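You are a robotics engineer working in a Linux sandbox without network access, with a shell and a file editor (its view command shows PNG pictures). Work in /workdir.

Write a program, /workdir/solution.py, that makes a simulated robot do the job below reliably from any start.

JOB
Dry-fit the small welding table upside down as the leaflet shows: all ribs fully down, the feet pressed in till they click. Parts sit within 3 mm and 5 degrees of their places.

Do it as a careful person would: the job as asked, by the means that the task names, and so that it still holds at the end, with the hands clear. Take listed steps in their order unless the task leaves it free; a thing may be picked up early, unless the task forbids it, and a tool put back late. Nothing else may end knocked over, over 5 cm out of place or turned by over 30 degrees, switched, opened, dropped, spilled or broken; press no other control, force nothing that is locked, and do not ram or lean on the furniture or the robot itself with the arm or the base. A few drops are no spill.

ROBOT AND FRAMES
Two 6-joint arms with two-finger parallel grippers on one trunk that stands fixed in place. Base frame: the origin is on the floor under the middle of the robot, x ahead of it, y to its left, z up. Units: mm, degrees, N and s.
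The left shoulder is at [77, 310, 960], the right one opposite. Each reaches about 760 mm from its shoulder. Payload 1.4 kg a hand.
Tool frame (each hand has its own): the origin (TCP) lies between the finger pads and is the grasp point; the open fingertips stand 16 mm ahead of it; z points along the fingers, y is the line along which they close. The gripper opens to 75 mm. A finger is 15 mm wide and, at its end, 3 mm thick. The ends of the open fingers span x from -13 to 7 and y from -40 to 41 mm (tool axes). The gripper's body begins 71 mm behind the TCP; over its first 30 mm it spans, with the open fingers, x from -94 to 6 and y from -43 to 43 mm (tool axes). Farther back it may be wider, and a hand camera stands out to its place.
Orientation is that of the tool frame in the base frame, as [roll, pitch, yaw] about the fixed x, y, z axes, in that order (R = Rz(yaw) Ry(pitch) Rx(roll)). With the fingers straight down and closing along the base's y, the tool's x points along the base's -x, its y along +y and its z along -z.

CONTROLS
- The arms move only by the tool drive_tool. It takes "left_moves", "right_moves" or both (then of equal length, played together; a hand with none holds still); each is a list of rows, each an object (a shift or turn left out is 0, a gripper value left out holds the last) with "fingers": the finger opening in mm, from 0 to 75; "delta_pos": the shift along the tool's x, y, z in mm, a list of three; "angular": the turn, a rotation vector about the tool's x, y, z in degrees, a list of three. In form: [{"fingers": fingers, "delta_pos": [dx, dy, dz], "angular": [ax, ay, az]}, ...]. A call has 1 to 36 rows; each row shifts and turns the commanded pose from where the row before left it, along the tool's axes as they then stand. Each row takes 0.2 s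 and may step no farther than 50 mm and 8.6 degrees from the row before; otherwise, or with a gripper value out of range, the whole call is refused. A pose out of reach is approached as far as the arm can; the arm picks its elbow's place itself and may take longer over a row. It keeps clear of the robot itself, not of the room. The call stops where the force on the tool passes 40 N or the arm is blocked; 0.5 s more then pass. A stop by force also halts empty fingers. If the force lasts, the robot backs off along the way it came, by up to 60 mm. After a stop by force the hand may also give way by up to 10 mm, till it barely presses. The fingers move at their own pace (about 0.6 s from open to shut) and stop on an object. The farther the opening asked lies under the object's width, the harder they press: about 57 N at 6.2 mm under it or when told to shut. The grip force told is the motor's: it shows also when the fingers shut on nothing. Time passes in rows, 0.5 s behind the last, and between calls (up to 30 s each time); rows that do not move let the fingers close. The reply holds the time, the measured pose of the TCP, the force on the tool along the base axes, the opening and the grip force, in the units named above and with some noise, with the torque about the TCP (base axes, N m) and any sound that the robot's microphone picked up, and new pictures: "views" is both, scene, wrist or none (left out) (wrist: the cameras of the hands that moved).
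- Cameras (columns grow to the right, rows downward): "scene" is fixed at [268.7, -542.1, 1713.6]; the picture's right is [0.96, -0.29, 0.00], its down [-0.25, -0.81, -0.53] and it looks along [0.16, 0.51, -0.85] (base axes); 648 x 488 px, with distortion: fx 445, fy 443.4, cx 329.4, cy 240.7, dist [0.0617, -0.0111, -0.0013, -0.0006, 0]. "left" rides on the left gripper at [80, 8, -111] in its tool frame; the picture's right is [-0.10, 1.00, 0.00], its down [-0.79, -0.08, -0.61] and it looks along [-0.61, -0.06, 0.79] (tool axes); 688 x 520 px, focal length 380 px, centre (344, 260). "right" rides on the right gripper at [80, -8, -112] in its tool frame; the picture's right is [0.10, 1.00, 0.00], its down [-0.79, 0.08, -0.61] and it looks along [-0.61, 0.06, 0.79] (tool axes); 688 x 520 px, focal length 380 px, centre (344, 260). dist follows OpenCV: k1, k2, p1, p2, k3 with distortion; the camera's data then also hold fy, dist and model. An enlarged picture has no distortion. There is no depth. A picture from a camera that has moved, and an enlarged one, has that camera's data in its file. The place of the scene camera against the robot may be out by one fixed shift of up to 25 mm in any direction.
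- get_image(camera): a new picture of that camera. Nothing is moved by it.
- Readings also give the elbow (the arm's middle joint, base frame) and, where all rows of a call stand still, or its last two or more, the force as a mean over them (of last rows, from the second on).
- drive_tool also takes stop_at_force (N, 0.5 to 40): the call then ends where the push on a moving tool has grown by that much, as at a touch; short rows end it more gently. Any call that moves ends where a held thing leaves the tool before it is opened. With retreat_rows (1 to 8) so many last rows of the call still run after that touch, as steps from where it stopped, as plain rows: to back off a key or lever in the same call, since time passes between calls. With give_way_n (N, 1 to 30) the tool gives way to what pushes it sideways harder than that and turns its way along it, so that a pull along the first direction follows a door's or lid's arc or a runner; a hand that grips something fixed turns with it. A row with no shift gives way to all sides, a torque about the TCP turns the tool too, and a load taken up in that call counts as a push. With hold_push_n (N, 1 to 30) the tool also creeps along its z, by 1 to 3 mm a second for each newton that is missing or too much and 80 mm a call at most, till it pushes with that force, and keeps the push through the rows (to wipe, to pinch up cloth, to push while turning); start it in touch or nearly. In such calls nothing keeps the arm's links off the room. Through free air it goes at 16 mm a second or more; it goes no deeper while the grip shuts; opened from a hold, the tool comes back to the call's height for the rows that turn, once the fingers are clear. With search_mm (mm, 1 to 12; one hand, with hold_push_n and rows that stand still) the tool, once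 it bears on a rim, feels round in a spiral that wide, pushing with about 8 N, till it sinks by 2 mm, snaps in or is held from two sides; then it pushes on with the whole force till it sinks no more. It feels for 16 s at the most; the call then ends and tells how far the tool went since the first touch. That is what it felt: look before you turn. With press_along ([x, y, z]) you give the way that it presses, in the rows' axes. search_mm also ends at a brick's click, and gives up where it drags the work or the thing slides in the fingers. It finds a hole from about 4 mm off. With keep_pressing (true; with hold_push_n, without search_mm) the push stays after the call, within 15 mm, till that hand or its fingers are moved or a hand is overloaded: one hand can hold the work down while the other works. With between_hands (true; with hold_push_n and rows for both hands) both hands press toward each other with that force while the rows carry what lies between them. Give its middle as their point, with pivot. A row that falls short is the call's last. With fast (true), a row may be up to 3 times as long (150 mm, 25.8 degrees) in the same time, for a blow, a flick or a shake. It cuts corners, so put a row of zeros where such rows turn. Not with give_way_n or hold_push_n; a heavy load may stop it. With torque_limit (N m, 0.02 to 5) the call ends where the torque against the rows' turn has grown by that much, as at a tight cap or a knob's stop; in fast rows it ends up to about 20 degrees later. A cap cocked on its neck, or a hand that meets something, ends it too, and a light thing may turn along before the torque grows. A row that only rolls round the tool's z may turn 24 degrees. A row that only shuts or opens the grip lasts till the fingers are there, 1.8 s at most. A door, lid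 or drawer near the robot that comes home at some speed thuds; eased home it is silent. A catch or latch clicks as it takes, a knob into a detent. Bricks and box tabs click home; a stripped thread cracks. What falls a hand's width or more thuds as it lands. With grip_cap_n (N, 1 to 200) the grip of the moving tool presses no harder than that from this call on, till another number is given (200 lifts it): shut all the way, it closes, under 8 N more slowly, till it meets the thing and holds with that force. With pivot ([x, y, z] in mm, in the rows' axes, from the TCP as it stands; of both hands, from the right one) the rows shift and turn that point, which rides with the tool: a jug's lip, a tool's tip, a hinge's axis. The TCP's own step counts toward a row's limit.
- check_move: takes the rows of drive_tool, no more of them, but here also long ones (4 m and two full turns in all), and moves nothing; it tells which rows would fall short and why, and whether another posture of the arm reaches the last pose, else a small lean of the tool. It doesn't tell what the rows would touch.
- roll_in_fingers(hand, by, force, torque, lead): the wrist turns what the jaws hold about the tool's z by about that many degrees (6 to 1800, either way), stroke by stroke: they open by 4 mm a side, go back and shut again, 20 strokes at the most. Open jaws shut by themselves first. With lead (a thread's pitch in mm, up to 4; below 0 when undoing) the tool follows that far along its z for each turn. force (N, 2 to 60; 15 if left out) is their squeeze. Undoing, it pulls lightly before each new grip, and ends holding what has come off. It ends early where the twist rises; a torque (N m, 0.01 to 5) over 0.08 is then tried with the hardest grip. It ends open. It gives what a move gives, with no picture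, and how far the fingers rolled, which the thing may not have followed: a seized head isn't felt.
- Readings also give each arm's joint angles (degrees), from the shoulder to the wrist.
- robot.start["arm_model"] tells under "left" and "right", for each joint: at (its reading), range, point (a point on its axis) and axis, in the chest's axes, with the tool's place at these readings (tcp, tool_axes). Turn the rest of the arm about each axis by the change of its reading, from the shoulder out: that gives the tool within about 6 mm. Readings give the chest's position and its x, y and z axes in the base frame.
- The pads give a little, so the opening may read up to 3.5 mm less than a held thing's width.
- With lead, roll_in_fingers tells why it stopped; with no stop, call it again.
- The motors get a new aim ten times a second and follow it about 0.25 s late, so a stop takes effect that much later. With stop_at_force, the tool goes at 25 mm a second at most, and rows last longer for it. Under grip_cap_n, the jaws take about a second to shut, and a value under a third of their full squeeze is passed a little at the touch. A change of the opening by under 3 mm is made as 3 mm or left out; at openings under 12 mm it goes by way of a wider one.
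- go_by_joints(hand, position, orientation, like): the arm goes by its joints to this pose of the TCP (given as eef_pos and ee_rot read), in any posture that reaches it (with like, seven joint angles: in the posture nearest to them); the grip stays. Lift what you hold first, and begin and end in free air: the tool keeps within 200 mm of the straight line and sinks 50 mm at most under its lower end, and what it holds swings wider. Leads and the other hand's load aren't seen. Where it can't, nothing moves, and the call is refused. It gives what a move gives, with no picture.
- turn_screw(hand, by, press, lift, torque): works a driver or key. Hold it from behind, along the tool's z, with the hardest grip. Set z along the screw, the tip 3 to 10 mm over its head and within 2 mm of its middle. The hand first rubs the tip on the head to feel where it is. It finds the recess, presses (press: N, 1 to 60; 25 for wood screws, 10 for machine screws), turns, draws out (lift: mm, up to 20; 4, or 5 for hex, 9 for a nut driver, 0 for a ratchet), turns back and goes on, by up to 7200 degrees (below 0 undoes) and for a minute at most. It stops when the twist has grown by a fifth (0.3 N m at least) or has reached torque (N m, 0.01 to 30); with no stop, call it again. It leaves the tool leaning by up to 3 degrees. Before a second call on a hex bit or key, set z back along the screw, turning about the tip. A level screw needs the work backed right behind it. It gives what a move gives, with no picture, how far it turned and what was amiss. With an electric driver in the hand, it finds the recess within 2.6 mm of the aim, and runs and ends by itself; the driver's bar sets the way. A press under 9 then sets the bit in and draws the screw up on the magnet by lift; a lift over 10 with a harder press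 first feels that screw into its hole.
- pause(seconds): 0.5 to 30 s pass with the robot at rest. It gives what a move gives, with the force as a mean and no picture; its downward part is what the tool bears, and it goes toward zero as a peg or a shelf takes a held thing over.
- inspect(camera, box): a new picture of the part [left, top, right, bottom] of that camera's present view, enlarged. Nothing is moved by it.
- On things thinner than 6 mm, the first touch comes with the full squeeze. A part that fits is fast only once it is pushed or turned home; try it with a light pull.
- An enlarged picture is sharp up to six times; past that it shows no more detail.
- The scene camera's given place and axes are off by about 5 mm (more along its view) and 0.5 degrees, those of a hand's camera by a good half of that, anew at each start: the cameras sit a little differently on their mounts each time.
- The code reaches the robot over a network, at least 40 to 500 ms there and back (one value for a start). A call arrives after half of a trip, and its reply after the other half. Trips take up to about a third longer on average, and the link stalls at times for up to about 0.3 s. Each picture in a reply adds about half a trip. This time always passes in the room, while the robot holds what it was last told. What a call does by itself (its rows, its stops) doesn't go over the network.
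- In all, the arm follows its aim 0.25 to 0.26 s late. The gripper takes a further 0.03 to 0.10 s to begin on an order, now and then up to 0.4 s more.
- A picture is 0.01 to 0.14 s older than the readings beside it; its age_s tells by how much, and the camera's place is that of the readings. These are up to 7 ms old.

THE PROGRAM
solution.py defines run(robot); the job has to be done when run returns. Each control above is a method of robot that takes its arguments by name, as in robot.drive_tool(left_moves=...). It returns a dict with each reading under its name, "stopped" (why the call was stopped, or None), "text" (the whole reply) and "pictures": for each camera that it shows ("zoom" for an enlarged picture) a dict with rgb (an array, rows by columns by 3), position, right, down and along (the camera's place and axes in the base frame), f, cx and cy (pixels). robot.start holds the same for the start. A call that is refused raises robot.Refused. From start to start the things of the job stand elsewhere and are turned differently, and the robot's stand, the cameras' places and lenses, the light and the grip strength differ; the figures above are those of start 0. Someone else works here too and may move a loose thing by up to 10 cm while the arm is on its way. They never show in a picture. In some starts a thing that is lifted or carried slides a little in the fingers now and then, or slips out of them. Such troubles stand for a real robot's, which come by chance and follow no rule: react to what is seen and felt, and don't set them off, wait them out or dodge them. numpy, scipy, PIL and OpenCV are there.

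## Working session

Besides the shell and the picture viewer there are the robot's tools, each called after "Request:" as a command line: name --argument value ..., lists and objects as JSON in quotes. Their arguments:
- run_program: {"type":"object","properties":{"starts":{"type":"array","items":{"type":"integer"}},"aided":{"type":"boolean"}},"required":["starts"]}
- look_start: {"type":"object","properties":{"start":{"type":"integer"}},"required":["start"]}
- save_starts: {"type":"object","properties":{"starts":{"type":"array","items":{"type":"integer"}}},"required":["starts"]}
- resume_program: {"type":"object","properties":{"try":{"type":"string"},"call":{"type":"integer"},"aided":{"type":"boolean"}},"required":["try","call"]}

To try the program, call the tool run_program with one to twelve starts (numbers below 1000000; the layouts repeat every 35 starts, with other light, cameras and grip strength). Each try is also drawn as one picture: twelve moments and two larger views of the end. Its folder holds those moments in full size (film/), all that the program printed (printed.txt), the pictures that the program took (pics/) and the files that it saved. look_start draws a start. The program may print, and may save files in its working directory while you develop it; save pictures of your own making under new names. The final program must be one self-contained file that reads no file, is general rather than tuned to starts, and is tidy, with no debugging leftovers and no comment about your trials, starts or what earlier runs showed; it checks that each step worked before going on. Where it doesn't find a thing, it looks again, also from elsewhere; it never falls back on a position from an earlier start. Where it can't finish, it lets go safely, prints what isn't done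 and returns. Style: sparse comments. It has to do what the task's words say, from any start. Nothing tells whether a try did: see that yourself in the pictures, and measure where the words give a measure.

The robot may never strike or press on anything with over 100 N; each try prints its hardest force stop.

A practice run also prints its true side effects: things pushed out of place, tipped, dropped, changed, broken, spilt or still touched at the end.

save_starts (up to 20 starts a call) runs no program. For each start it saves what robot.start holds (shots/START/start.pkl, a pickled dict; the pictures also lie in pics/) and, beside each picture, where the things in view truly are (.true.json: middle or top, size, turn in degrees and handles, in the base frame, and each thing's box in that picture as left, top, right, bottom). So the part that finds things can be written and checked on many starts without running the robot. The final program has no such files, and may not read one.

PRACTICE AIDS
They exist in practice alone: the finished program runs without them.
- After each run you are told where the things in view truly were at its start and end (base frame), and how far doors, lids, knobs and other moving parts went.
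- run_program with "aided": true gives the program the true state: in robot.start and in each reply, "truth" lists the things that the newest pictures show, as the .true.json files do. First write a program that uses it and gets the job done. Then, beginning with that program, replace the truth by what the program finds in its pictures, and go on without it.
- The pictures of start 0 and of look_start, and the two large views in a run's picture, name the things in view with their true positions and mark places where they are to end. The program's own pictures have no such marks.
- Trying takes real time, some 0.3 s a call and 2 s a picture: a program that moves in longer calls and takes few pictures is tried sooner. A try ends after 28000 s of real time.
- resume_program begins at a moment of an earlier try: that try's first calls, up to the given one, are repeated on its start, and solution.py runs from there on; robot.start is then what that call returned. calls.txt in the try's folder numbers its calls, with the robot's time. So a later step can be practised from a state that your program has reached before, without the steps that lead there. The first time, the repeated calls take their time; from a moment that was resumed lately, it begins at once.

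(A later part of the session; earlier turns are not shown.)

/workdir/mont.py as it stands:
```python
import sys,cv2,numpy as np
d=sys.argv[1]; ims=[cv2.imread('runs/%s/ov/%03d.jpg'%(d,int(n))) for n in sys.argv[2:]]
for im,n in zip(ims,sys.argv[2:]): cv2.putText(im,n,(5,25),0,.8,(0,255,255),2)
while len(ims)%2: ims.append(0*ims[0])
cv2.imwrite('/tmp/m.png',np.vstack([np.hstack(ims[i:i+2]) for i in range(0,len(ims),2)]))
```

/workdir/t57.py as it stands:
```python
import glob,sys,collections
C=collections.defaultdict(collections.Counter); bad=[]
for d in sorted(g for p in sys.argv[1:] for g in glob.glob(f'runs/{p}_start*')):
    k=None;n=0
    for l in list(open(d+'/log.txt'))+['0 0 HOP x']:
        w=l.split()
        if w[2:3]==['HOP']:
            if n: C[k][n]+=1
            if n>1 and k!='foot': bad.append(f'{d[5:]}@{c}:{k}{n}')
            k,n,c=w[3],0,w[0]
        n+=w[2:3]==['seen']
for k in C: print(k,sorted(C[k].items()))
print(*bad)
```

Request:
run_program --starts '[76,77,78,79,80,81,82,83,84,85,87,88]'

```text
start 76: the program ran to its end; ended at 3919 s after 1582 calls; force stops 0; side effects: none; picture: runs/040_start76/film.png
truly, at the start (base frame, mm): slotted table plate middle [567.0, 2.0, 743.0], turned -94.0 degrees; long tabbed rib middle [547.0, 316.0, 773.0], turned -2.0 degrees; long tabbed rib middle [546.0, 281.0, 773.0], turned -2.0 degrees; long tabbed rib middle [545.0, 245.0, 773.0], turned -2.0 degrees; long tabbed rib middle [544.0, 209.0, 773.0], turned -2.0 degrees; short cross rib middle [551.0, -197.0, 770.0], turned 3.0 degrees; short cross rib middle [553.0, -233.0, 770.0], turned 3.0 degrees; short cross rib middle [555.0, -269.0, 770.0], turned 3.0 degrees; short cross rib middle [557.0, -305.0,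 770.0], turned 3.0 degrees; short cross rib middle [558.0, -341.0, 770.0], turned 3.0 degrees; short cross rib middle [560.0, -377.0, 770.0], turned 3.0 degrees; square tube leg middle [399.0, 98.0, 800.0], turned -36.0 degrees; square tube leg middle [533.0, 371.0, 800.0], turned -53.0 degrees; square tube leg middle [502.0, 558.0, 800.0], turned -23.0 degrees; square tube leg middle [790.0, 236.0, 800.0], turned -150.0 degrees; push-in foot middle [510.0, -487.0, 752.0], turned -57.0 degrees
truly, at the end (base frame, mm): slotted table plate middle [419.0, -5.0, 743.0], turned -94.0 degrees; long tabbed rib middle [334.0, 1.0, 765.0], turned -94.0 degrees; long tabbed rib middle [504.0, -10.0, 765.0], turned -94.0 degrees; long tabbed rib middle [468.0, -8.0, 765.0], turned -94.0 degrees; long tabbed rib middle [370.0, -1.0, 765.0], turned -94.0 degrees; short cross rib middle [426.0, 94.0, 768.0], turned -4.0 degrees; short cross rib middle [428.0, 130.0, 768.0], turned -4.0 degrees; short cross rib middle [421.0, 28.0, 768.0], turned -4.0 degrees; short cross rib middle [417.0, -38.0, 768.0], turned -4.0 degrees; short cross rib middle [412.0, -103.0, 768.0], turned -4.0 degrees; short cross rib middle [410.0, -139.0, 768.0], turned -4.0 degrees; square tube leg middle [494.0, 107.0, 806.0], turned -4.0 degrees; square tube leg middle [478.0, -126.0, 806.0], turned -94.0 degrees; square tube leg middle [360.0, 117.0, 806.0], turned -94.0 degrees; square tube leg middle [344.0, -116.0, 806.0], turned 176.0 degrees; push-in foot middle [422.0, -410.0, 752.0], turned 33.0 degrees
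Not fitted: 1 x foot (a part or its place is out of reach)
                  ~~^~~
ZeroDivisionError: division by zero

start 77: the program ran to its end; ended at 1717 s after 649 calls; force stops 0; side effects: none; picture: runs/040_start77/film.png
truly, at the start (base frame, mm): slotted table plate middle [443.0, -20.0, 743.0], turned -85.0 degrees; long tabbed rib middle [506.0, 359.0, 773.0], turned -7.0 degrees; long tabbed rib middle [501.0, 323.0, 773.0], turned -7.0 degrees; long tabbed rib middle [497.0, 287.0, 773.0], turned -7.0 degrees; long tabbed rib middle [492.0, 252.0, 773.0], turned -7.0 degrees; short cross rib middle [494.0, -224.0, 770.0], turned 3.0 degrees; short cross rib middle [495.0, -260.0, 770.0], turned 3.0 degrees; short cross rib middle [497.0, -296.0, 770.0], turned 3.0 degrees; short cross rib middle [499.0, -332.0, 770.0], turned 3.0 degrees; short cross rib middle [501.0, -368.0, 770.0], turned 3.0 degrees; short cross rib middle [503.0, -403.0, 770.0], turned 3.0 degrees; square tube leg middle [520.0, 476.0, 800.0], turned 11.0 degrees; square tube leg middle [373.0, 182.0, 800.0], turned 168.0 degrees; square tube leg middle [428.0, 490.0, 800.0], turned 6.0 degrees; square tube leg middle [656.0, 88.0, 800.0], turned 12.0 degrees; push-in foot middle [272.0, 23.0, 752.0], turned -41.0 degrees
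truly, at the end (base frame, mm): slotted table plate middle [440.0, -19.0, 743.0], turned -85.0 degrees; long tabbed rib middle [355.0, -27.0, 765.0], turned -85.0 degrees; long tabbed rib middle [524.0, -11.0, 765.0], turned -85.0 degrees; long tabbed rib middle [489.0, -15.0, 765.0], turned -85.0 degrees; long tabbed rib middle [391.0, -24.0, 765.0], turned -85.0 degrees; short cross rib middle [452.0, -154.0, 768.0], turned 6.0 degrees; short cross rib middle [436.0, 14.0, 768.0], turned 6.0 degrees; short cross rib middle [442.0, -52.0, 768.0], turned 6.0 degrees; short cross rib middle [449.0, -118.0, 768.0], turned 6.0 degrees; short cross rib middle [430.0, 79.0, 768.0], turned 5.0 degrees; short cross rib middle [426.0, 115.0, 768.0], turned 5.0 degrees; square tube leg middle [384.0, -142.0, 806.0], turned -84.0 degrees; square tube leg middle [517.0, -129.0, 806.0], turned 96.0 degrees; square tube leg middle [495.0, 104.0, 806.0], turned 5.0 degrees; square tube leg middle [361.0, 91.0, 806.0], turned -85.0 degrees; push-in foot middle [361.0, 91.0, 866.0], turned -85.0 degrees
The table is dry-fitted.

start 78: the program ran to its end; ended at 1785 s after 614 calls; force stops 0; side effects: none; picture: runs/040_start78/film.png
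truly, at the start (base frame, mm): slotted table plate middle [436.0, -41.0, 743.0], turned 18.0 degrees; long tabbed rib middle [386.0, 296.0, 773.0], turned 3.0 degrees; long tabbed rib middle [388.0, 260.0, 773.0], turned 3.0 degrees; long tabbed rib middle [390.0, 224.0, 773.0], turned 3.0 degrees; long tabbed rib middle [392.0, 188.0, 773.0], turned 3.0 degrees; short cross rib middle [384.0, -252.0, 770.0], turned 36.0 degrees; short cross rib middle [405.0, -282.0, 770.0], turned 36.0 degrees; short cross rib middle [426.0, -311.0, 770.0], turned 36.0 degrees; short cross rib middle [447.0, -340.0, 770.0], turned 36.0 degrees; short cross rib middle [468.0, -369.0, 770.0], turned 36.0 degrees; short cross rib middle [489.0, -398.0, 770.0], turned 36.0 degrees; square tube leg middle [461.0, 367.0, 800.0], turned 104.0 degrees; square tube leg middle [376.0, 421.0, 800.0], turned -174.0 degrees; square tube leg middle [257.0, 135.0, 800.0], turned 40.0 degrees; square tube leg middle [361.0, 358.0, 800.0], turned 56.0 degrees; push-in foot middle [205.0, -472.0, 752.0], turned -93.0 degrees
truly, at the end (base frame, mm): slotted table plate middle [351.0, -39.0, 743.0], turned 16.0 degrees; long tabbed rib middle [327.0, 43.0, 765.0], turned 16.0 degrees; long tabbed rib middle [364.0, -86.0, 765.0], turned 16.0 degrees; long tabbed rib middle [374.0, -120.0, 765.0], turned 16.0 degrees; long tabbed rib middle [337.0, 8.0, 765.0], turned 16.0 degrees; short cross rib middle [382.0, -30.0, 768.0], turned 106.0 degrees; short cross rib middle [319.0, -48.0, 768.0], turned 106.0 degrees; short cross rib middle [480.0, -1.0, 768.0], turned 106.0 degrees; short cross rib middle [446.0, -11.0, 768.0], turned 106.0 degrees; short cross rib middle [256.0, -67.0, 768.0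], turned 106.0 degrees; short cross rib middle [221.0, -77.0, 768.0], turned 106.0 degrees; square tube leg middle [220.0, -7.0, 806.0], turned 16.0 degrees; square tube leg middle [257.0, -136.0, 806.0], turned 106.0 degrees; square tube leg middle [482.0, -71.0, 806.0], turned 16.0 degrees; square tube leg middle [445.0, 58.0, 806.0], turned -74.0 degrees; push-in foot middle [220.0, -7.0, 866.0], turned 16.0 degrees
The table is dry-fitted.

start 79: the program ran to its end; ended at 1755 s after 613 calls; force stops 0; side effects: none; picture: runs/040_start79/film.png
truly, at the start (base frame, mm): slotted table plate middle [442.0, -16.0, 743.0], turned -85.0 degrees; long tabbed rib middle [408.0, 301.0, 773.0], turned 8.0 degrees; long tabbed rib middle [413.0, 266.0, 773.0], turned 8.0 degrees; long tabbed rib middle [418.0, 230.0, 773.0], turned 8.0 degrees; long tabbed rib middle [423.0, 194.0, 773.0], turned 8.0 degrees; short cross rib middle [460.0, -210.0, 770.0], turned 0.0 degrees; short cross rib middle [460.0, -246.0, 770.0], turned 0.0 degrees; short cross rib middle [460.0, -282.0, 770.0], turned 0.0 degrees; short cross rib middle [460.0, -318.0, 770.0], turned 0.0 degrees; short cross rib middle [460.0, -354.0, 770.0], turned 0.0 degrees; short cross rib middle [460.0, -390.0, 770.0], turned 0.0 degrees; square tube leg middle [564.0, 388.0, 800.0], turned 43.0 degrees; square tube leg middle [214.0, 291.0, 800.0], turned -109.0 degrees; square tube leg middle [390.0, 481.0, 800.0], turned 64.0 degrees; square tube leg middle [257.0, 435.0, 800.0], turned 138.0 degrees; push-in foot middle [302.0, -408.0, 752.0], turned 12.0 degrees
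truly, at the end (base frame, mm): slotted table plate middle [439.0, -15.0, 743.0], turned -85.0 degrees; long tabbed rib middle [390.0, -19.0, 765.0], turned -85.0 degrees; long tabbed rib middle [354.0, -22.0, 765.0], turned -85.0 degrees; long tabbed rib middle [488.0, -11.0, 765.0], turned -85.0 degrees; long tabbed rib middle [523.0, -8.0, 765.0], turned -85.0 degrees; short cross rib middle [447.0, -114.0, 768.0], turned 5.0 degrees; short cross rib middle [450.0, -150.0, 768.0], turned 5.0 degrees; short cross rib middle [441.0, -48.0, 768.0], turned 5.0 degrees; short cross rib middle [436.0, 18.0, 768.0], turned 5.0 degrees; short cross rib middle [430.0, 83.0, 768.0], turned 5.0 degrees; short cross rib middle [428.0, 119.0, 768.0], turned 5.0 degrees; square tube leg middle [515.0, -127.0, 806.0], turned -85.0 degrees; square tube leg middle [363.0, 96.0, 806.0], turned 95.0 degrees; square tube leg middle [381.0, -138.0, 806.0], turned -85.0 degrees; square tube leg middle [496.0, 107.0, 806.0], turned -175.0 degrees; push-in foot middle [515.0, -127.0, 866.0], turned 95.0 degrees
The table is dry-fitted.

start 80: the program ran to its end; ended at 1614 s after 640 calls; force stops 0; side effects: none; picture: runs/040_start80/film.png
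truly, at the start (base frame, mm): slotted table plate middle [444.0, -46.0, 743.0], turned -6.0 degrees; long tabbed rib middle [444.0, 307.0, 773.0], turned -1.0 degrees; long tabbed rib middle [444.0, 271.0, 773.0], turned -1.0 degrees; long tabbed rib middle [443.0, 235.0, 773.0], turned -1.0 degrees; long tabbed rib middle [443.0, 199.0, 773.0], turned -1.0 degrees; short cross rib middle [552.0, -241.0, 770.0], turned -14.0 degrees; short cross rib middle [543.0, -276.0, 770.0], turned -14.0 degrees; short cross rib middle [535.0, -311.0, 770.0], turned -14.0 degrees; short cross rib middle [526.0, -346.0, 770.0], turned -14.0 degrees; short cross rib middle [517.0, -381.0, 770.0], turned -14.0 degrees; short cross rib middle [508.0, -416.0, 770.0], turned -14.0 degrees; square tube leg middle [281.0, 386.0, 800.0], turned -78.0 degrees; square tube leg middle [407.0, 138.0, 800.0], turned 43.0 degrees; square tube leg middle [494.0, 125.0, 800.0], turned -97.0 degrees; square tube leg middle [494.0, 411.0, 800.0], turned -156.0 degrees; push-in foot middle [319.0, -368.0, 752.0], turned 169.0 degrees
truly, at the end (base frame, mm): slotted table plate middle [442.0, -45.0, 743.0], turned -7.0 degrees; long tabbed rib middle [436.0, -94.0, 765.0], turned -7.0 degrees; long tabbed rib middle [448.0, 4.0, 765.0], turned -7.0 degrees; long tabbed rib middle [452.0, 39.0, 765.0], turned -7.0 degrees; long tabbed rib middle [432.0, -130.0, 765.0], turned -7.0 degrees; short cross rib middle [308.0, -30.0, 768.0], turned 83.0 degrees; short cross rib middle [344.0, -34.0, 768.0], turned 83.0 degrees; short cross rib middle [576.0, -61.0, 768.0], turned 83.0 degrees; short cross rib middle [541.0, -57.0, 768.0], turned 83.0 degrees; short cross rib middle [409.0, -42.0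, 768.0], turned 83.0 degrees; short cross rib middle [475.0, -49.0, 768.0], turned 83.0 degrees; square tube leg middle [333.0, 35.0, 806.0], turned 83.0 degrees; square tube leg middle [550.0, -125.0, 806.0], turned -7.0 degrees; square tube leg middle [317.0, -99.0, 806.0], turned 173.0 degrees; square tube leg middle [566.0, 8.0, 806.0], turned 173.0 degrees; push-in foot middle [317.0, -99.0, 866.0], turned -7.0 degrees
The table is dry-fitted.

start 81: the program ran to its end; ended at 1561 s after 608 calls; force stops 0; side effects: none; picture: runs/040_start81/film.png
truly, at the start (base frame, mm): slotted table plate middle [436.0, -95.0, 743.0], turned 76.0 degrees; long tabbed rib middle [454.0, 224.0, 773.0], turned -1.0 degrees; long tabbed rib middle [453.0, 188.0, 773.0], turned -1.0 degrees; long tabbed rib middle [453.0, 152.0, 773.0], turned -1.0 degrees; long tabbed rib middle [453.0, 116.0, 773.0], turned -1.0 degrees; short cross rib middle [518.0, -316.0, 770.0], turned 10.0 degrees; short cross rib middle [524.0, -352.0, 770.0], turned 10.0 degrees; short cross rib middle [531.0, -387.0, 770.0], turned 10.0 degrees; short cross rib middle [537.0, -422.0, 770.0], turned 10.0 degrees; short cross rib middle [543.0, -458.0, 770.0], turned 10.0 degrees; short cross rib middle [550.0, -493.0, 770.0], turned 10.0 degrees; square tube leg middle [321.0, 316.0, 800.0], turned -25.0 degrees; square tube leg middle [447.0, 311.0, 800.0], turned -148.0 degrees; square tube leg middle [517.0, 329.0, 800.0], turned 141.0 degrees; square tube leg middle [629.0, 286.0, 800.0], turned 176.0 degrees; push-in foot middle [290.0, -318.0, 752.0], turned -93.0 degrees
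truly, at the end (base frame, mm): slotted table plate middle [333.0, -91.0, 743.0], turned 91.0 degrees; long tabbed rib middle [418.0, -89.0, 765.0], turned -89.0 degrees; long tabbed rib middle [382.0, -90.0, 765.0], turned -89.0 degrees; long tabbed rib middle [283.0, -92.0, 765.0], turned -89.0 degrees; long tabbed rib middle [248.0, -92.0, 765.0], turned -89.0 degrees; short cross rib middle [333.0, -124.0, 768.0], turned 1.0 degrees; short cross rib middle [332.0, -58.0, 768.0], turned 1.0 degrees; short cross rib middle [335.0, -226.0, 768.0], turned 1.0 degrees; short cross rib middle [334.0, -190.0, 768.0], turned 1.0 degrees; short cross rib middle [330.0, 9.0, 768.0], turned 1.0 degrees; short cross rib middle [330.0, 45.0, 768.0], turned 1.0 degrees; square tube leg middle [397.0, 27.0, 806.0], turned -89.0 degrees; square tube leg middle [402.0, -207.0, 806.0], turned 91.0 degrees; square tube leg middle [268.0, -209.0, 806.0], turned 91.0 degrees; square tube leg middle [263.0, 25.0, 806.0], turned 91.0 degrees; push-in foot middle [268.0, -209.0, 866.0], turned -179.0 degrees
The table is dry-fitted.

start 82: the program ran to its end; ended at 1530 s after 631 calls; force stops 0; side effects: none; picture: runs/040_start82/film.png
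truly, at the start (base frame, mm): slotted table plate middle [524.0, 11.0, 743.0], turned -93.0 degrees; long tabbed rib middle [461.0, 336.0, 773.0], turned 2.0 degrees; long tabbed rib middle [462.0, 300.0, 773.0], turned 2.0 degrees; long tabbed rib middle [464.0, 264.0, 773.0], turned 2.0 degrees; long tabbed rib middle [465.0, 228.0, 773.0], turned 2.0 degrees; short cross rib middle [566.0, -250.0, 770.0], turned 4.0 degrees; short cross rib middle [569.0, -286.0, 770.0], turned 4.0 degrees; short cross rib middle [571.0, -322.0, 770.0], turned 4.0 degrees; short cross rib middle [574.0, -358.0, 770.0], turned 4.0 degrees; short cross rib middle [577.0, -393.0, 770.0], turned 4.0 degrees; short cross rib middle [580.0, -429.0, 770.0], turned 4.0 degrees; square tube leg middle [662.0, 389.0, 800.0], turned -130.0 degrees; square tube leg middle [563.0, 416.0, 800.0], turned -153.0 degrees; square tube leg middle [429.0, 409.0, 800.0], turned 25.0 degrees; square tube leg middle [350.0, 451.0, 800.0], turned 143.0 degrees; push-in foot middle [680.0, -154.0, 752.0], turned 112.0 degrees
truly, at the end (base frame, mm): slotted table plate middle [361.0, -16.0, 743.0], turned -92.0 degrees; long tabbed rib middle [275.0, -13.0, 765.0], turned -92.0 degrees; long tabbed rib middle [445.0, -19.0, 765.0], turned -92.0 degrees; long tabbed rib middle [409.0, -18.0, 765.0], turned -92.0 degrees; long tabbed rib middle [311.0, -14.0, 765.0], turned -92.0 degrees; short cross rib middle [361.0, 17.0, 768.0], turned -2.0 degrees; short cross rib middle [359.0, -49.0, 768.0], turned -2.0 degrees; short cross rib middle [365.0, 119.0, 768.0], turned -2.0 degrees; short cross rib middle [363.0, 83.0, 768.0], turned -2.0 degrees; short cross rib middle [356.0, -115.0, 768.0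], turned -2.0 degrees; short cross rib middle [355.0, -151.0, 768.0], turned -2.0 degrees; square tube leg middle [289.0, -130.0, 806.0], turned 88.0 degrees; square tube leg middle [297.0, 103.0, 806.0], turned 88.0 degrees; square tube leg middle [423.0, -136.0, 806.0], turned -92.0 degrees; square tube leg middle [431.0, 99.0, 806.0], turned 88.0 degrees; push-in foot middle [289.0, -130.0, 866.0], turned 178.0 degrees
The table is dry-fitted.

start 83: the program ran to its end; ended at 1764 s after 696 calls; force stops 0; side effects: none; picture: runs/040_start83/film.png
truly, at the start (base frame, mm): slotted table plate middle [532.0, 115.0, 743.0], turned -88.0 degrees; long tabbed rib middle [501.0, 445.0, 773.0], turned -5.0 degrees; long tabbed rib middle [497.0, 409.0, 773.0], turned -5.0 degrees; long tabbed rib middle [494.0, 374.0, 773.0], turned -5.0 degrees; long tabbed rib middle [491.0, 338.0, 773.0], turned -5.0 degrees; short cross rib middle [577.0, -87.0, 770.0], turned -4.0 degrees; short cross rib middle [574.0, -123.0, 770.0], turned -4.0 degrees; short cross rib middle [572.0, -159.0, 770.0], turned -4.0 degrees; short cross rib middle [569.0, -195.0, 770.0], turned -4.0 degrees; short cross rib middle [566.0, -230.0, 770.0], turned -4.0 degrees; short cross rib middle [564.0, -266.0, 770.0], turned -4.0 degrees; square tube leg middle [378.0, 589.0, 800.0], turned 98.0 degrees; square tube leg middle [386.0, 183.0, 800.0], turned -112.0 degrees; square tube leg middle [709.0, 468.0, 800.0], turned 70.0 degrees; square tube leg middle [701.0, 295.0, 800.0], turned 133.0 degrees; push-in foot middle [361.0, -8.0, 752.0], turned -134.0 degrees
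truly, at the end (base frame, mm): slotted table plate middle [448.0, 119.0, 743.0], turned -57.0 degrees; long tabbed rib middle [376.0, 72.0, 765.0], turned -57.0 degrees; long tabbed rib middle [406.0, 92.0, 765.0], turned -57.0 degrees; long tabbed rib middle [489.0, 146.0, 765.0], turned -57.0 degrees; long tabbed rib middle [519.0, 165.0, 765.0], turned -57.0 degrees; short cross rib middle [373.0, 232.0, 768.0], turned 33.0 degrees; short cross rib middle [393.0, 202.0, 768.0], turned 33.0 degrees; short cross rib middle [501.0, 36.0, 768.0], turned 33.0 degrees; short cross rib middle [521.0, 5.0, 768.0], turned 33.0 degrees; short cross rib middle [429.0, 146.0, 768.0], turned 33.0 degrees; short cross rib middle [465.0, 91.0, 768.0], turned 33.0 degrees; square tube leg middle [455.0, -16.0, 806.0], turned -57.0 degrees; square tube leg middle [568.0, 57.0, 806.0], turned -57.0 degrees; square tube leg middle [328.0, 180.0, 806.0], turned 33.0 degrees; square tube leg middle [440.0, 254.0, 806.0], turned 33.0 degrees; push-in foot middle [568.0, 57.0, 866.0], turned -147.0 degrees
The table is dry-fitted.

start 84: the program ran to its end; ended at 1556 s after 630 calls; force stops 0; side effects: none; picture: runs/040_start84/film.png
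truly, at the start (base frame, mm): slotted table plate middle [502.0, 6.0, 743.0], turned 95.0 degrees; long tabbed rib middle [479.0, 315.0, 773.0], turned -6.0 degrees; long tabbed rib middle [475.0, 279.0, 773.0], turned -6.0 degrees; long tabbed rib middle [471.0, 243.0, 773.0], turned -6.0 degrees; long tabbed rib middle [468.0, 207.0, 773.0], turned -6.0 degrees; short cross rib middle [483.0, -194.0, 770.0], turned 7.0 degrees; short cross rib middle [487.0, -229.0, 770.0], turned 7.0 degrees; short cross rib middle [492.0, -265.0, 770.0], turned 7.0 degrees; short cross rib middle [497.0, -301.0, 770.0], turned 7.0 degrees; short cross rib middle [501.0, -336.0, 770.0], turned 7.0 degrees; short cross rib middle [506.0, -372.0, 770.0], turned 7.0 degrees; square tube leg middle [662.0, 309.0, 800.0], turned -10.0 degrees; square tube leg middle [530.0, 414.0, 800.0], turned -24.0 degrees; square tube leg middle [340.0, 385.0, 800.0], turned 42.0 degrees; square tube leg middle [404.0, 406.0, 800.0], turned 171.0 degrees; push-in foot middle [348.0, -514.0, 752.0], turned 76.0 degrees
truly, at the end (base frame, mm): slotted table plate middle [364.0, 4.0, 743.0], turned 96.0 degrees; long tabbed rib middle [279.0, -5.0, 765.0], turned -84.0 degrees; long tabbed rib middle [314.0, -1.0, 765.0], turned -84.0 degrees; long tabbed rib middle [448.0, 13.0, 765.0], turned -84.0 degrees; long tabbed rib middle [412.0, 9.0, 765.0], turned -84.0 degrees; short cross rib middle [360.0, 37.0, 768.0], turned 6.0 degrees; short cross rib middle [366.0, -29.0, 768.0], turned 6.0 degrees; short cross rib middle [377.0, -131.0, 768.0], turned 6.0 degrees; short cross rib middle [373.0, -95.0, 768.0], turned 6.0 degrees; short cross rib middle [353.0, 102.0, 768.0], turned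 6.0 degrees; short cross rib middle [349.0, 138.0, 768.0], turned 6.0 degrees; square tube leg middle [284.0, 113.0, 806.0], turned -84.0 degrees; square tube leg middle [442.0, -106.0, 806.0], turned -84.0 degrees; square tube leg middle [418.0, 127.0, 806.0], turned 6.0 degrees; square tube leg middle [308.0, -120.0, 806.0], turned 96.0 degrees; push-in foot middle [284.0, 113.0, 866.0], turned -174.0 degrees
The table is dry-fitted.

start 85: the program ran to its end; ended at 1568 s after 581 calls; force stops 0; side effects: none; picture: runs/040_start85/film.png
truly, at the start (base frame, mm): slotted table plate middle [366.0, -43.0, 743.0], turned 177.0 degrees; long tabbed rib middle [405.0, 251.0, 773.0], turned 3.0 degrees; long tabbed rib middle [407.0, 215.0, 773.0], turned 3.0 degrees; long tabbed rib middle [409.0, 179.0, 773.0], turned 3.0 degrees; long tabbed rib middle [410.0, 143.0, 773.0], turned 3.0 degrees; short cross rib middle [443.0, -226.0, 770.0], turned 10.0 degrees; short cross rib middle [449.0, -262.0, 770.0], turned 10.0 degrees; short cross rib middle [455.0, -297.0, 770.0], turned 10.0 degrees; short cross rib middle [462.0, -333.0, 770.0], turned 10.0 degrees; short cross rib middle [468.0, -368.0, 770.0], turned 10.0 degrees; short cross rib middle [474.0, -404.0, 770.0], turned 10.0 degrees; square tube leg middle [403.0, 424.0, 800.0], turned 105.0 degrees; square tube leg middle [220.0, 361.0, 800.0], turned -55.0 degrees; square tube leg middle [479.0, 355.0, 800.0], turned 28.0 degrees; square tube leg middle [528.0, 492.0, 800.0], turned -121.0 degrees; push-in foot middle [209.0, 164.0, 752.0], turned 152.0 degrees
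truly, at the end (base frame, mm): slotted table plate middle [365.0, -42.0, 743.0], turned 178.0 degrees; long tabbed rib middle [368.0, 43.0, 765.0], turned -2.0 degrees; long tabbed rib middle [367.0, 7.0, 765.0], turned -2.0 degrees; long tabbed rib middle [363.0, -91.0, 765.0], turned -2.0 degrees; long tabbed rib middle [362.0, -127.0, 765.0], turned -2.0 degrees; short cross rib middle [398.0, -43.0, 768.0], turned 88.0 degrees; short cross rib middle [332.0, -41.0, 768.0], turned 88.0 degrees; short cross rib middle [500.0, -48.0, 768.0], turned 88.0 degrees; short cross rib middle [464.0, -46.0, 768.0], turned 88.0 degrees; short cross rib middle [266.0, -38.0, 768.0], turned 88.0 degrees; short cross rib middle [230.0, -36.0, 768.0], turned 88.0 degrees; square tube leg middle [485.0, 19.0, 806.0], turned 88.0 degrees; square tube leg middle [251.0, 29.0, 806.0], turned -2.0 degrees; square tube leg middle [479.0, -114.0, 806.0], turned -2.0 degrees; square tube leg middle [246.0, -105.0, 806.0], turned 88.0 degrees; push-in foot middle [246.0, -105.0, 866.0], turned -2.0 degrees
The table is dry-fitted.

start 87: the program ran to its end; ended at 1547 s after 641 calls; force stops 0; side effects: none; picture: runs/040_start87/film.png
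truly, at the start (base frame, mm): slotted table plate middle [499.0, -51.0, 743.0], turned -90.0 degrees; long tabbed rib middle [362.0, 264.0, 773.0], turned 13.0 degrees; long tabbed rib middle [370.0, 229.0, 773.0], turned 13.0 degrees; long tabbed rib middle [378.0, 194.0, 773.0], turned 13.0 degrees; long tabbed rib middle [386.0, 159.0, 773.0], turned 13.0 degrees; short cross rib middle [539.0, -243.0, 770.0], turned 2.0 degrees; short cross rib middle [540.0, -279.0, 770.0], turned 2.0 degrees; short cross rib middle [542.0, -315.0, 770.0], turned 2.0 degrees; short cross rib middle [543.0, -351.0, 770.0], turned 2.0 degrees; short cross rib middle [544.0, -387.0, 770.0], turned 2.0 degrees; short cross rib middle [545.0, -423.0, 770.0], turned 2.0 degrees; square tube leg middle [331.0, 335.0, 800.0], turned 97.0 degrees; square tube leg middle [611.0, 354.0, 800.0], turned 30.0 degrees; square tube leg middle [586.0, 174.0, 800.0], turned 108.0 degrees; square tube leg middle [444.0, 399.0, 800.0], turned -169.0 degrees; push-in foot middle [349.0, -463.0, 752.0], turned 10.0 degrees
truly, at the end (base frame, mm): slotted table plate middle [399.0, -54.0, 743.0], turned -90.0 degrees; long tabbed rib middle [314.0, -55.0, 765.0], turned -90.0 degrees; long tabbed rib middle [350.0, -55.0, 765.0], turned -90.0 degrees; long tabbed rib middle [448.0, -54.0, 765.0], turned -90.0 degrees; long tabbed rib middle [484.0, -54.0, 765.0], turned -90.0 degrees; short cross rib middle [398.0, -22.0, 768.0], turned 0.0 degrees; short cross rib middle [399.0, -88.0, 768.0], turned 0.0 degrees; short cross rib middle [399.0, -190.0, 768.0], turned 0.0 degrees; short cross rib middle [399.0, -153.0, 768.0], turned 0.0 degrees; short cross rib middle [398.0, 45.0, 768.0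], turned 0.0 degrees; short cross rib middle [398.0, 81.0, 768.0], turned 0.0 degrees; square tube leg middle [466.0, 63.0, 806.0], turned 90.0 degrees; square tube leg middle [466.0, -172.0, 806.0], turned -90.0 degrees; square tube leg middle [332.0, 63.0, 806.0], turned 0.0 degrees; square tube leg middle [332.0, -171.0, 806.0], turned 90.0 degrees; push-in foot middle [466.0, -172.0, 866.0], turned 90.0 degrees
The table is dry-fitted.

start 88: the program ran to its end; ended at 2063 s after 717 calls; force stops 0; side effects: none; picture: runs/040_start88/film.png
truly, at the start (base frame, mm): slotted table plate middle [481.0, -38.0, 743.0], turned 10.0 degrees; long tabbed rib middle [489.0, 347.0, 773.0], turned 3.0 degrees; long tabbed rib middle [492.0, 311.0, 773.0], turned 3.0 degrees; long tabbed rib middle [494.0, 275.0, 773.0], turned 3.0 degrees; long tabbed rib middle [496.0, 239.0, 773.0], turned 3.0 degrees; short cross rib middle [515.0, -205.0, 770.0], turned 1.0 degrees; short cross rib middle [515.0, -241.0, 770.0], turned 1.0 degrees; short cross rib middle [516.0, -277.0, 770.0], turned 1.0 degrees; short cross rib middle [517.0, -313.0, 770.0], turned 1.0 degrees; short cross rib middle [517.0, -349.0, 770.0], turned 1.0 degrees; short cross rib middle [518.0, -385.0, 770.0], turned 1.0 degrees; square tube leg middle [594.0, 155.0, 800.0], turned 25.0 degrees; square tube leg middle [539.0, 425.0, 800.0], turned 158.0 degrees; square tube leg middle [269.0, 258.0, 800.0], turned 172.0 degrees; square tube leg middle [394.0, 480.0, 800.0], turned -154.0 degrees; push-in foot middle [648.0, -264.0, 752.0], turned -101.0 degrees
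truly, at the end (base frame, mm): slotted table plate middle [379.0, -36.0, 743.0], turned 9.0 degrees; long tabbed rib middle [392.0, -120.0, 765.0], turned 9.0 degrees; long tabbed rib middle [386.0, -85.0, 765.0], turned 9.0 degrees; long tabbed rib middle [370.0, 12.0, 765.0], turned 9.0 degrees; long tabbed rib middle [365.0, 48.0, 765.0], turned 9.0 degrees; short cross rib middle [477.0, -20.0, 768.0], turned 99.0 degrees; short cross rib middle [512.0, -14.0, 768.0], turned 99.0 degrees; short cross rib middle [411.0, -31.0, 768.0], turned 99.0 degrees; short cross rib middle [346.0, -42.0, 768.0], turned 99.0 degrees; short cross rib middle [281.0, -52.0, 768.0], turned 99.0 degrees; short cross rib middle [246.0, -58.0, 768.0], turned 99.0 degrees; square tube leg middle [253.0, 12.0, 806.0], turned -81.0 degrees; square tube leg middle [274.0, -122.0, 806.0], turned 99.0 degrees; square tube leg middle [505.0, -83.0, 806.0], turned 9.0 degrees; square tube leg middle [484.0, 49.0, 806.0], turned -171.0 degrees; push-in foot middle [253.0, 12.0, 866.0], turned 9.0 degrees
The table is dry-fitted.
```

```bash
cd /workdir; ./S 40; python t57.py 040 2>&1 | tail -8; ./R 40 76 | cut -c1-170 | tail -60
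```

```text
76: ins 61 snap 3 hops 31 stops 0 743:Jammed('a part does not go in') [<FrameSummary 820:Jammed('a part does not go in') [<FrameSummary 888:Jammed('a part does not go in') [<FrameSummary 972:Jammed('a part does not go in') [<FrameSummary 1052:Jammed('a part does not go in') [<FrameSummar 1125:Jammed('a part does not go in') [<FrameSummar 1194:Jammed('a part does not go in') [<FrameSummar 1274:Jammed('a part does not go in') [<FrameSummar 1341:Jammed('a part does not go in') [<FrameSummar 1352:Lost foot pick 1439:Jammed('a part does not go in') [<FrameSummar 1522:Jammed('a part does not go in') [<FrameSummar 1530:('a part or its place is out of reach') []  1578:('a part or its place is out of reach') []  1582:CRASH   1582 3919 END cpu 162.93
77: ins 18 snap 4 hops 21 stops 0 58:Lost long pick 108:Lost long insert 185:Lost long pick  649 1717 END cpu 138.82
78: ins 18 snap 4 hops 18 stops 0  614 1785 END cpu 54.91
79: ins 19 snap 4 hops 19 stops 0  613 1755 END cpu 57.08
80: ins 21 snap 4 hops 18 stops 0  640 1614 END cpu 56.67
81: ins 18 snap 4 hops 18 stops 0  608 1561 END cpu 51.51
82: ins 18 snap 4 hops 18 stops 0  631 1530 END cpu 53.68
83: ins 19 snap 4 hops 21 stops 0 379:Lost leg insert  696 1764 END cpu 80.35
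84: ins 18 snap 4 hops 18 stops 0  630 1556 END cpu 53.73
85: ins 18 snap 4 hops 18 stops 0  581 1568 END cpu 53.03
87: ins 19 snap 4 hops 18 stops 0 52:('the plate is not where it was') [<FrameSummar  641 1547 END cpu 61.10
88: ins 22 snap 4 hops 19 stops 0 447:Jammed('a part does not go in') [<FrameSummary  717 2062 END cpu 62.31
long [(1, 45), (2, 3)]
cross [(1, 71), (2, 1)]
leg [(1, 47), (3, 1), (4, 1)]
foot [(1, 47), (4, 11)]
040_start79@50:long2 040_start80@127:long2 040_start80@369:leg3 040_start83@276:cross2 040_start87@100:long2 040_start88@355:leg4
== 76 ins 61
R68 S(321 0.89 0|433,400,754|90) R8 H !743:Jammeda part does not go in  !820:Jammeda part does not go in  !888:Jammeda part does not go in  !972:Jammeda part does not go 
```

```bash
cd /workdir && awk '$1>=655 && $1<=760' runs/040_start76/log.txt | grep -v still | cut -c1-170 | head -90
```

```text
656 1694 poised [3.3 -2.9 17.4 -6.9 -7.2 0.1]
657 1696 landed [-0.8 0.3 7.9 -6.5 -6.4 0.0]
658 1700 pushed [-3.4 9.2 6.9 -6.5 -7.7 -0.5]
659 1703 upright [-1.4 1.5 1.3 0.1 0.3 -0.0]
661 1703 plate 0.88 508.94 2.68 [-0.4 0.5 -0.1 0.1 -0.1 0.1] [-0.3 0.4 0.4] #200
661 1703 pressed 0.88 275.17 [-0.5 -0.2 -0.2 -0.0 0.7 0.1] #199
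661 1703 held foot 1.00 16.18 [-0.3 0.1 -0.3 -0.2 -0.4 0.0] [0.3 0.2 0.2 0.6 0.6 0.6] #199 #200
661 1703 seen [-0.7 0.1 1.3 -0.1 0.6 -0.5]
662 1704 press 6 [-0.3 0.6 0.8] False
663 1706 press 10 [-0.6 1.0 0.8] False
664 1707 REPLY drive_tool None heard: snap
664 1707 press 14 [-0.6 1.3 -0.0] True
665 1708 press 18 [-1.4 2.6 -0.2] True
667 1714 letting go [-0.3 0.2 0.6 0.0 -0.2 -0.2]
671 1720 plate 0.86 317.77 11.06 [0.2 -0.3 -1.3 0.1 0.3 0.3] [-0.2 0.1 0.2] #201
671 1720 plate 0.87 558.02 1.47 [0.0 -0.2 0.1 0.0 -0.1 -0.1] [0.0 -0.1 -0.1] #202
671 1720 HOP foot right True 4.78 [490.2 -496.9 762.0] [336.3 -123.9 878.0] [-4.0 -24.0] 29.60 [0.0 0.0 0.0]
671 1720 go right 64 33.15
674 1731 spot foot 0.83 41.42 0.76 [0.8 -2.2 -1.4 -0.2 0.5 -0.4] #203
676 1741 at grasp [0.7 -0.7 1.1 0.2 -0.1 -0.0]
677 1742 gripped 28.90 [1.2 -1.2 0.9 0.2 0.0 -0.1]
678 1744 go right 51 18.60
679 1751 watch 3.14 0.98 0.66 [190.8 117.0 987.2]
681 1751 plate 0.87 558.76 0.58 [-0.0 -0.1 -0.1 0.0 -0.1 -0.0] [-0.1 -0.1 -0.0] #205
681 1751 plate 0.86 735.73 4.15 [0.3 1.1 -0.1 -0.3 -0.0 0.0] [-0.1 -0.1 -0.1] #204
681 1751 held foot 0.82 27.58 [-0.4 0.2 0.4 0.1 0.2 -0.2] [0.4 0.2 0.3 0.6 0.7 1.0] #204 #205
681 1751 held foot 0.91 26.59 [0.3 0.1 0.9 0.4 4.6 -0.4] [0.5 0.3 0.3 0.7 0.8 1.1] #204 #205
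683 1751 plate 0.87 737.31 0.13 [0.0 0.0 -0.0 -0.0 -0.0 0.0] [0.0 -0.0 -0.0] #206
683 1751 plate 0.87 558.20 0.27 [-0.0 0.0 0.1 0.0 -0.0 0.0] [-0.1 0.0 0.1] #207
683 1751  sits leg 0.73 81.95
684 1758 poised [1.6 2.5 17.0 7.0 -7.0 0.2]
686 1758 plate 0.88 558.00 0.20 [0.0 -0.0 0.1 0.0 -0.0 -0.0] [0.0 -0.0 -0.0] #209
686 1758 plate 0.90 607.20 0.48 [-0.3 -0.2 0.3 0.0 -0.0 0.0] [0.0 0.2 -0.0] #208
686 1758 held foot 0.82 26.67 [-0.1 -0.0 -0.2 -0.1 -0.7 0.2] [0.4 0.2 0.3 0.6 0.6 1.0] #208 #209
686 1758 held foot 0.88 26.67 [-0.0 -0.0 -0.3 -0.0 -1.3 0.2] [0.5 0.2 0.4 0.7 0.7 1.0] #208 #209
689 1770 poised [1.6 1.7 17.2 6.8 -6.8 -0.0]
690 1772 landed [4.0 4.8 15.9 7.5 -7.7 -0.0]
691 1775 pushed [-6.9 -5.6 15.6 7.5 -7.4 0.3]
692 1778 upright [0.4 0.0 12.9 0.1 -0.4 0.1]
693 1780 lowered [0.7 0.8 12.6 0.3 -0.5 0.1]
694 1784 lowered [1.2 0.4 13.1 0.3 -0.6 0.0]
695 1788 lowered [5.8 0.3 13.8 0.3 -1.5 -0.1]
697 1788 plate 0.87 558.84 0.11 [-0.0 -0.1 0.1 0.0 0.0 -0.0] [0.1 0.1 -0.0] #211
697 1788 pressed 0.84 669.18 [-0.9 -2.3 0.3 0.4 -0.0 0.1] #210
697 1788 held foot 0.84 24.92 [0.1 -0.0 -0.0 -0.0 0.0 0.1] [0.4 0.2 0.3 0.6 0.6 1.0] #210 #211
697 1788 held foot 0.84 24.93 [0.2 -0.1 -0.0 0.2 0.3 -0.1] [0.5 0.2 0.4 0.7 0.8 1.0] #210 #211
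697 1788 seen [7.0 -2.4 13.9 -0.0 -1.5 -0.3]
699 1795 poised [2.5 2.7 17.1 6.9 -6.9 -0.1]
701 1795 plate 0.89 557.45 0.59 [0.1 -0.1 -0.2 -0.0 -0.0 0.0] [-0.0 -0.3 -0.0] #213
701 1795 plate 0.89 653.61 3.02 [-0.2 -0.7 0.3 0.1 -0.0 0.1] [0.5 0.3 0.0] #212
701 1795 held foot 0.90 25.34 [-0.3 -0.0 0.1 0.0 -0.3 0.1] [0.4 0.2 0.3 0.6 0.6 0.9] #212 #213
701 1795 held foot 0.83 26.30 [-0.3 -0.0 0.2 -0.0 0.0 0.1] [0.5 0.2 0.4 0.7 0.8 1.0] #212 #213
702 1799 poised [2.2 2.6 16.8 6.8 -6.9 0.1]
703 1802 landed [4.3 3.6 15.3 7.3 -7.5 0.3]
704 1805 pushed [-7.9 -5.9 15.2 7.3 -7.5 0.4]
705 1808 upright [-0.2 -1.4 12.4 0.0 -0.3 0.2]
706 1810 lowered [0.2 0.3 11.9 0.0 -0.4 0.3]
707 1814 lowered [0.9 0.4 12.7 0.2 -0.5 0.2]
708 1818 lowered [5.2 1.8 13.1 0.4 -1.8 -0.2]
710 1818 plate 0.89 557.37 0.81 [0.2 0.1 -0.2 -0.0 -0.0 -0.0] [-0.2 -0.3 -0.1] #215
710 1818 pressed 0.87 666.79 [-1.0 -1.9 0.1 0.4 -0.2 0.1] #214
710 1818 held foot 0.94 25.43 [0.0 0.0 0.0 0.1 0.0 0.1] [0.4 0.2 0.3 0.7 0.6 0.9] #214 #215
710 1818 seen [6.0 -0.0 13.5 0.3 -1.9 -0.3]
711 1820 watch 3.06 1.00 0.84 [292.6 216.1 986.0]
711 1820 go left 36 29.91
714 1826 plate 0.85 674.50 2.63 [0.2 -0.3 0.4 0.1 0.2 -0.1] [0.2 0.3 0.0] #217
714 1826 plate 0.89 716.72 2.64 [0.1 0.5 -0.2 -0.1 -0.2 -0.1] [-0.1 -0.3 -0.0] #216
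714 1826 held foot 0.86 26.63 [-0.2 -0.0 0.2 0.1 0.2 0.4] [0.4 0.2 0.3 0.7 0.6 0.9] #216 #217
714 1826 held foot 0.93 27.12 [-0.4 -0.0 0.0 0.0 -1.0 0.5] [0.4 0.2 0.3 0.7 0.7 1.0] #216 #217
716 1826 plate 0.88 716.35 0.36 [0.0 0.0 0.0 -0.0 -0.1 -0.0] [0.0 -0.1 -0.0] #218
716 1826 plate 0.86 673.55 0.77 [-0.3 0.0 0.0 0.0 0.1 -0.0] [0.1 0.3 0.1] #219
716 1826  sits leg 0.74 69.38
717 1832 poised [2.1 1.9 16.5 6.9 -6.8 -0.0]
719 1832 plate 0.86 674.76 0.52 [-0.2 0.0 -0.1 0.0 0.0 -0.0] [0.0 0.1 0.0] #221
719 1832 plate 0.90 625.30 1.00 [0.6 0.0 0.1 -0.0 0.1 -0.1] [-0.0 -0.2 -0.1] #220
719 1832 held foot 0.90 28.21 [0.1 -0.0 -0.0 0.2 -0.1 0.4] [0.3 0.2 0.2 0.7 0.6 0.9] #220 #221
719 1832 held foot 0.86 28.21 [0.3 -0.0 0.0 0.2 0.9 0.5] [0.4 0.2 0.3 0.8 0.8 1.0] #220 #221
721 1840 poised [2.0 1.9 16.9 7.0 -7.0 0.2]
722 1843 landed [4.5 3.5 15.2 7.4 -7.5 -0.1]
723 1846 pushed [-8.2 -6.6 14.7 7.4 -7.4 0.5]
724 1849 upright [-0.8 -1.1 12.4 0.1 -0.2 0.3]
725 1851 lowered [-0.2 -0.6 11.9 0.1 -0.4 0.3]
726 1855 lowered [0.6 0.5 12.3 0.3 -0.6 0.4]
727 1859 lowered [8.4 0.2 13.0 0.0 -2.1 -0.4]
729 1859 plate 0.87 675.16 0.43 [-0.3 0.1 -0.1 -0.0 -0.0 -0.0] [-0.0 0.2 0.1] #223
729 1859 pressed 0.86 602.82 [-0.9 -2.6 -0.1 0.4 -0.0 0.2] #222
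729 1859 held foot 0.93 26.95 [0.3 0.0 -0.1 0.1 0.2 0.3] [0.3 0.2 0.2 0.7 0.6 0.9] #222 #223
729 1859 seen [9.4 -2.5 13.4 -0.2 -1.9 -0.6]
731 1866 poised [1.6 1.9 16.6 7.0 -6.9 0.0]
733 1866 plate 0.87 674.38 0.25 [-0.1 0.0 -0.0 -0.0 0.0 -0.0] [0.0 0.1 0.0] #225
```

```bash
cd /workdir && python mont.py 040_start76 208 209 220 221
```

```text
(no output)
```

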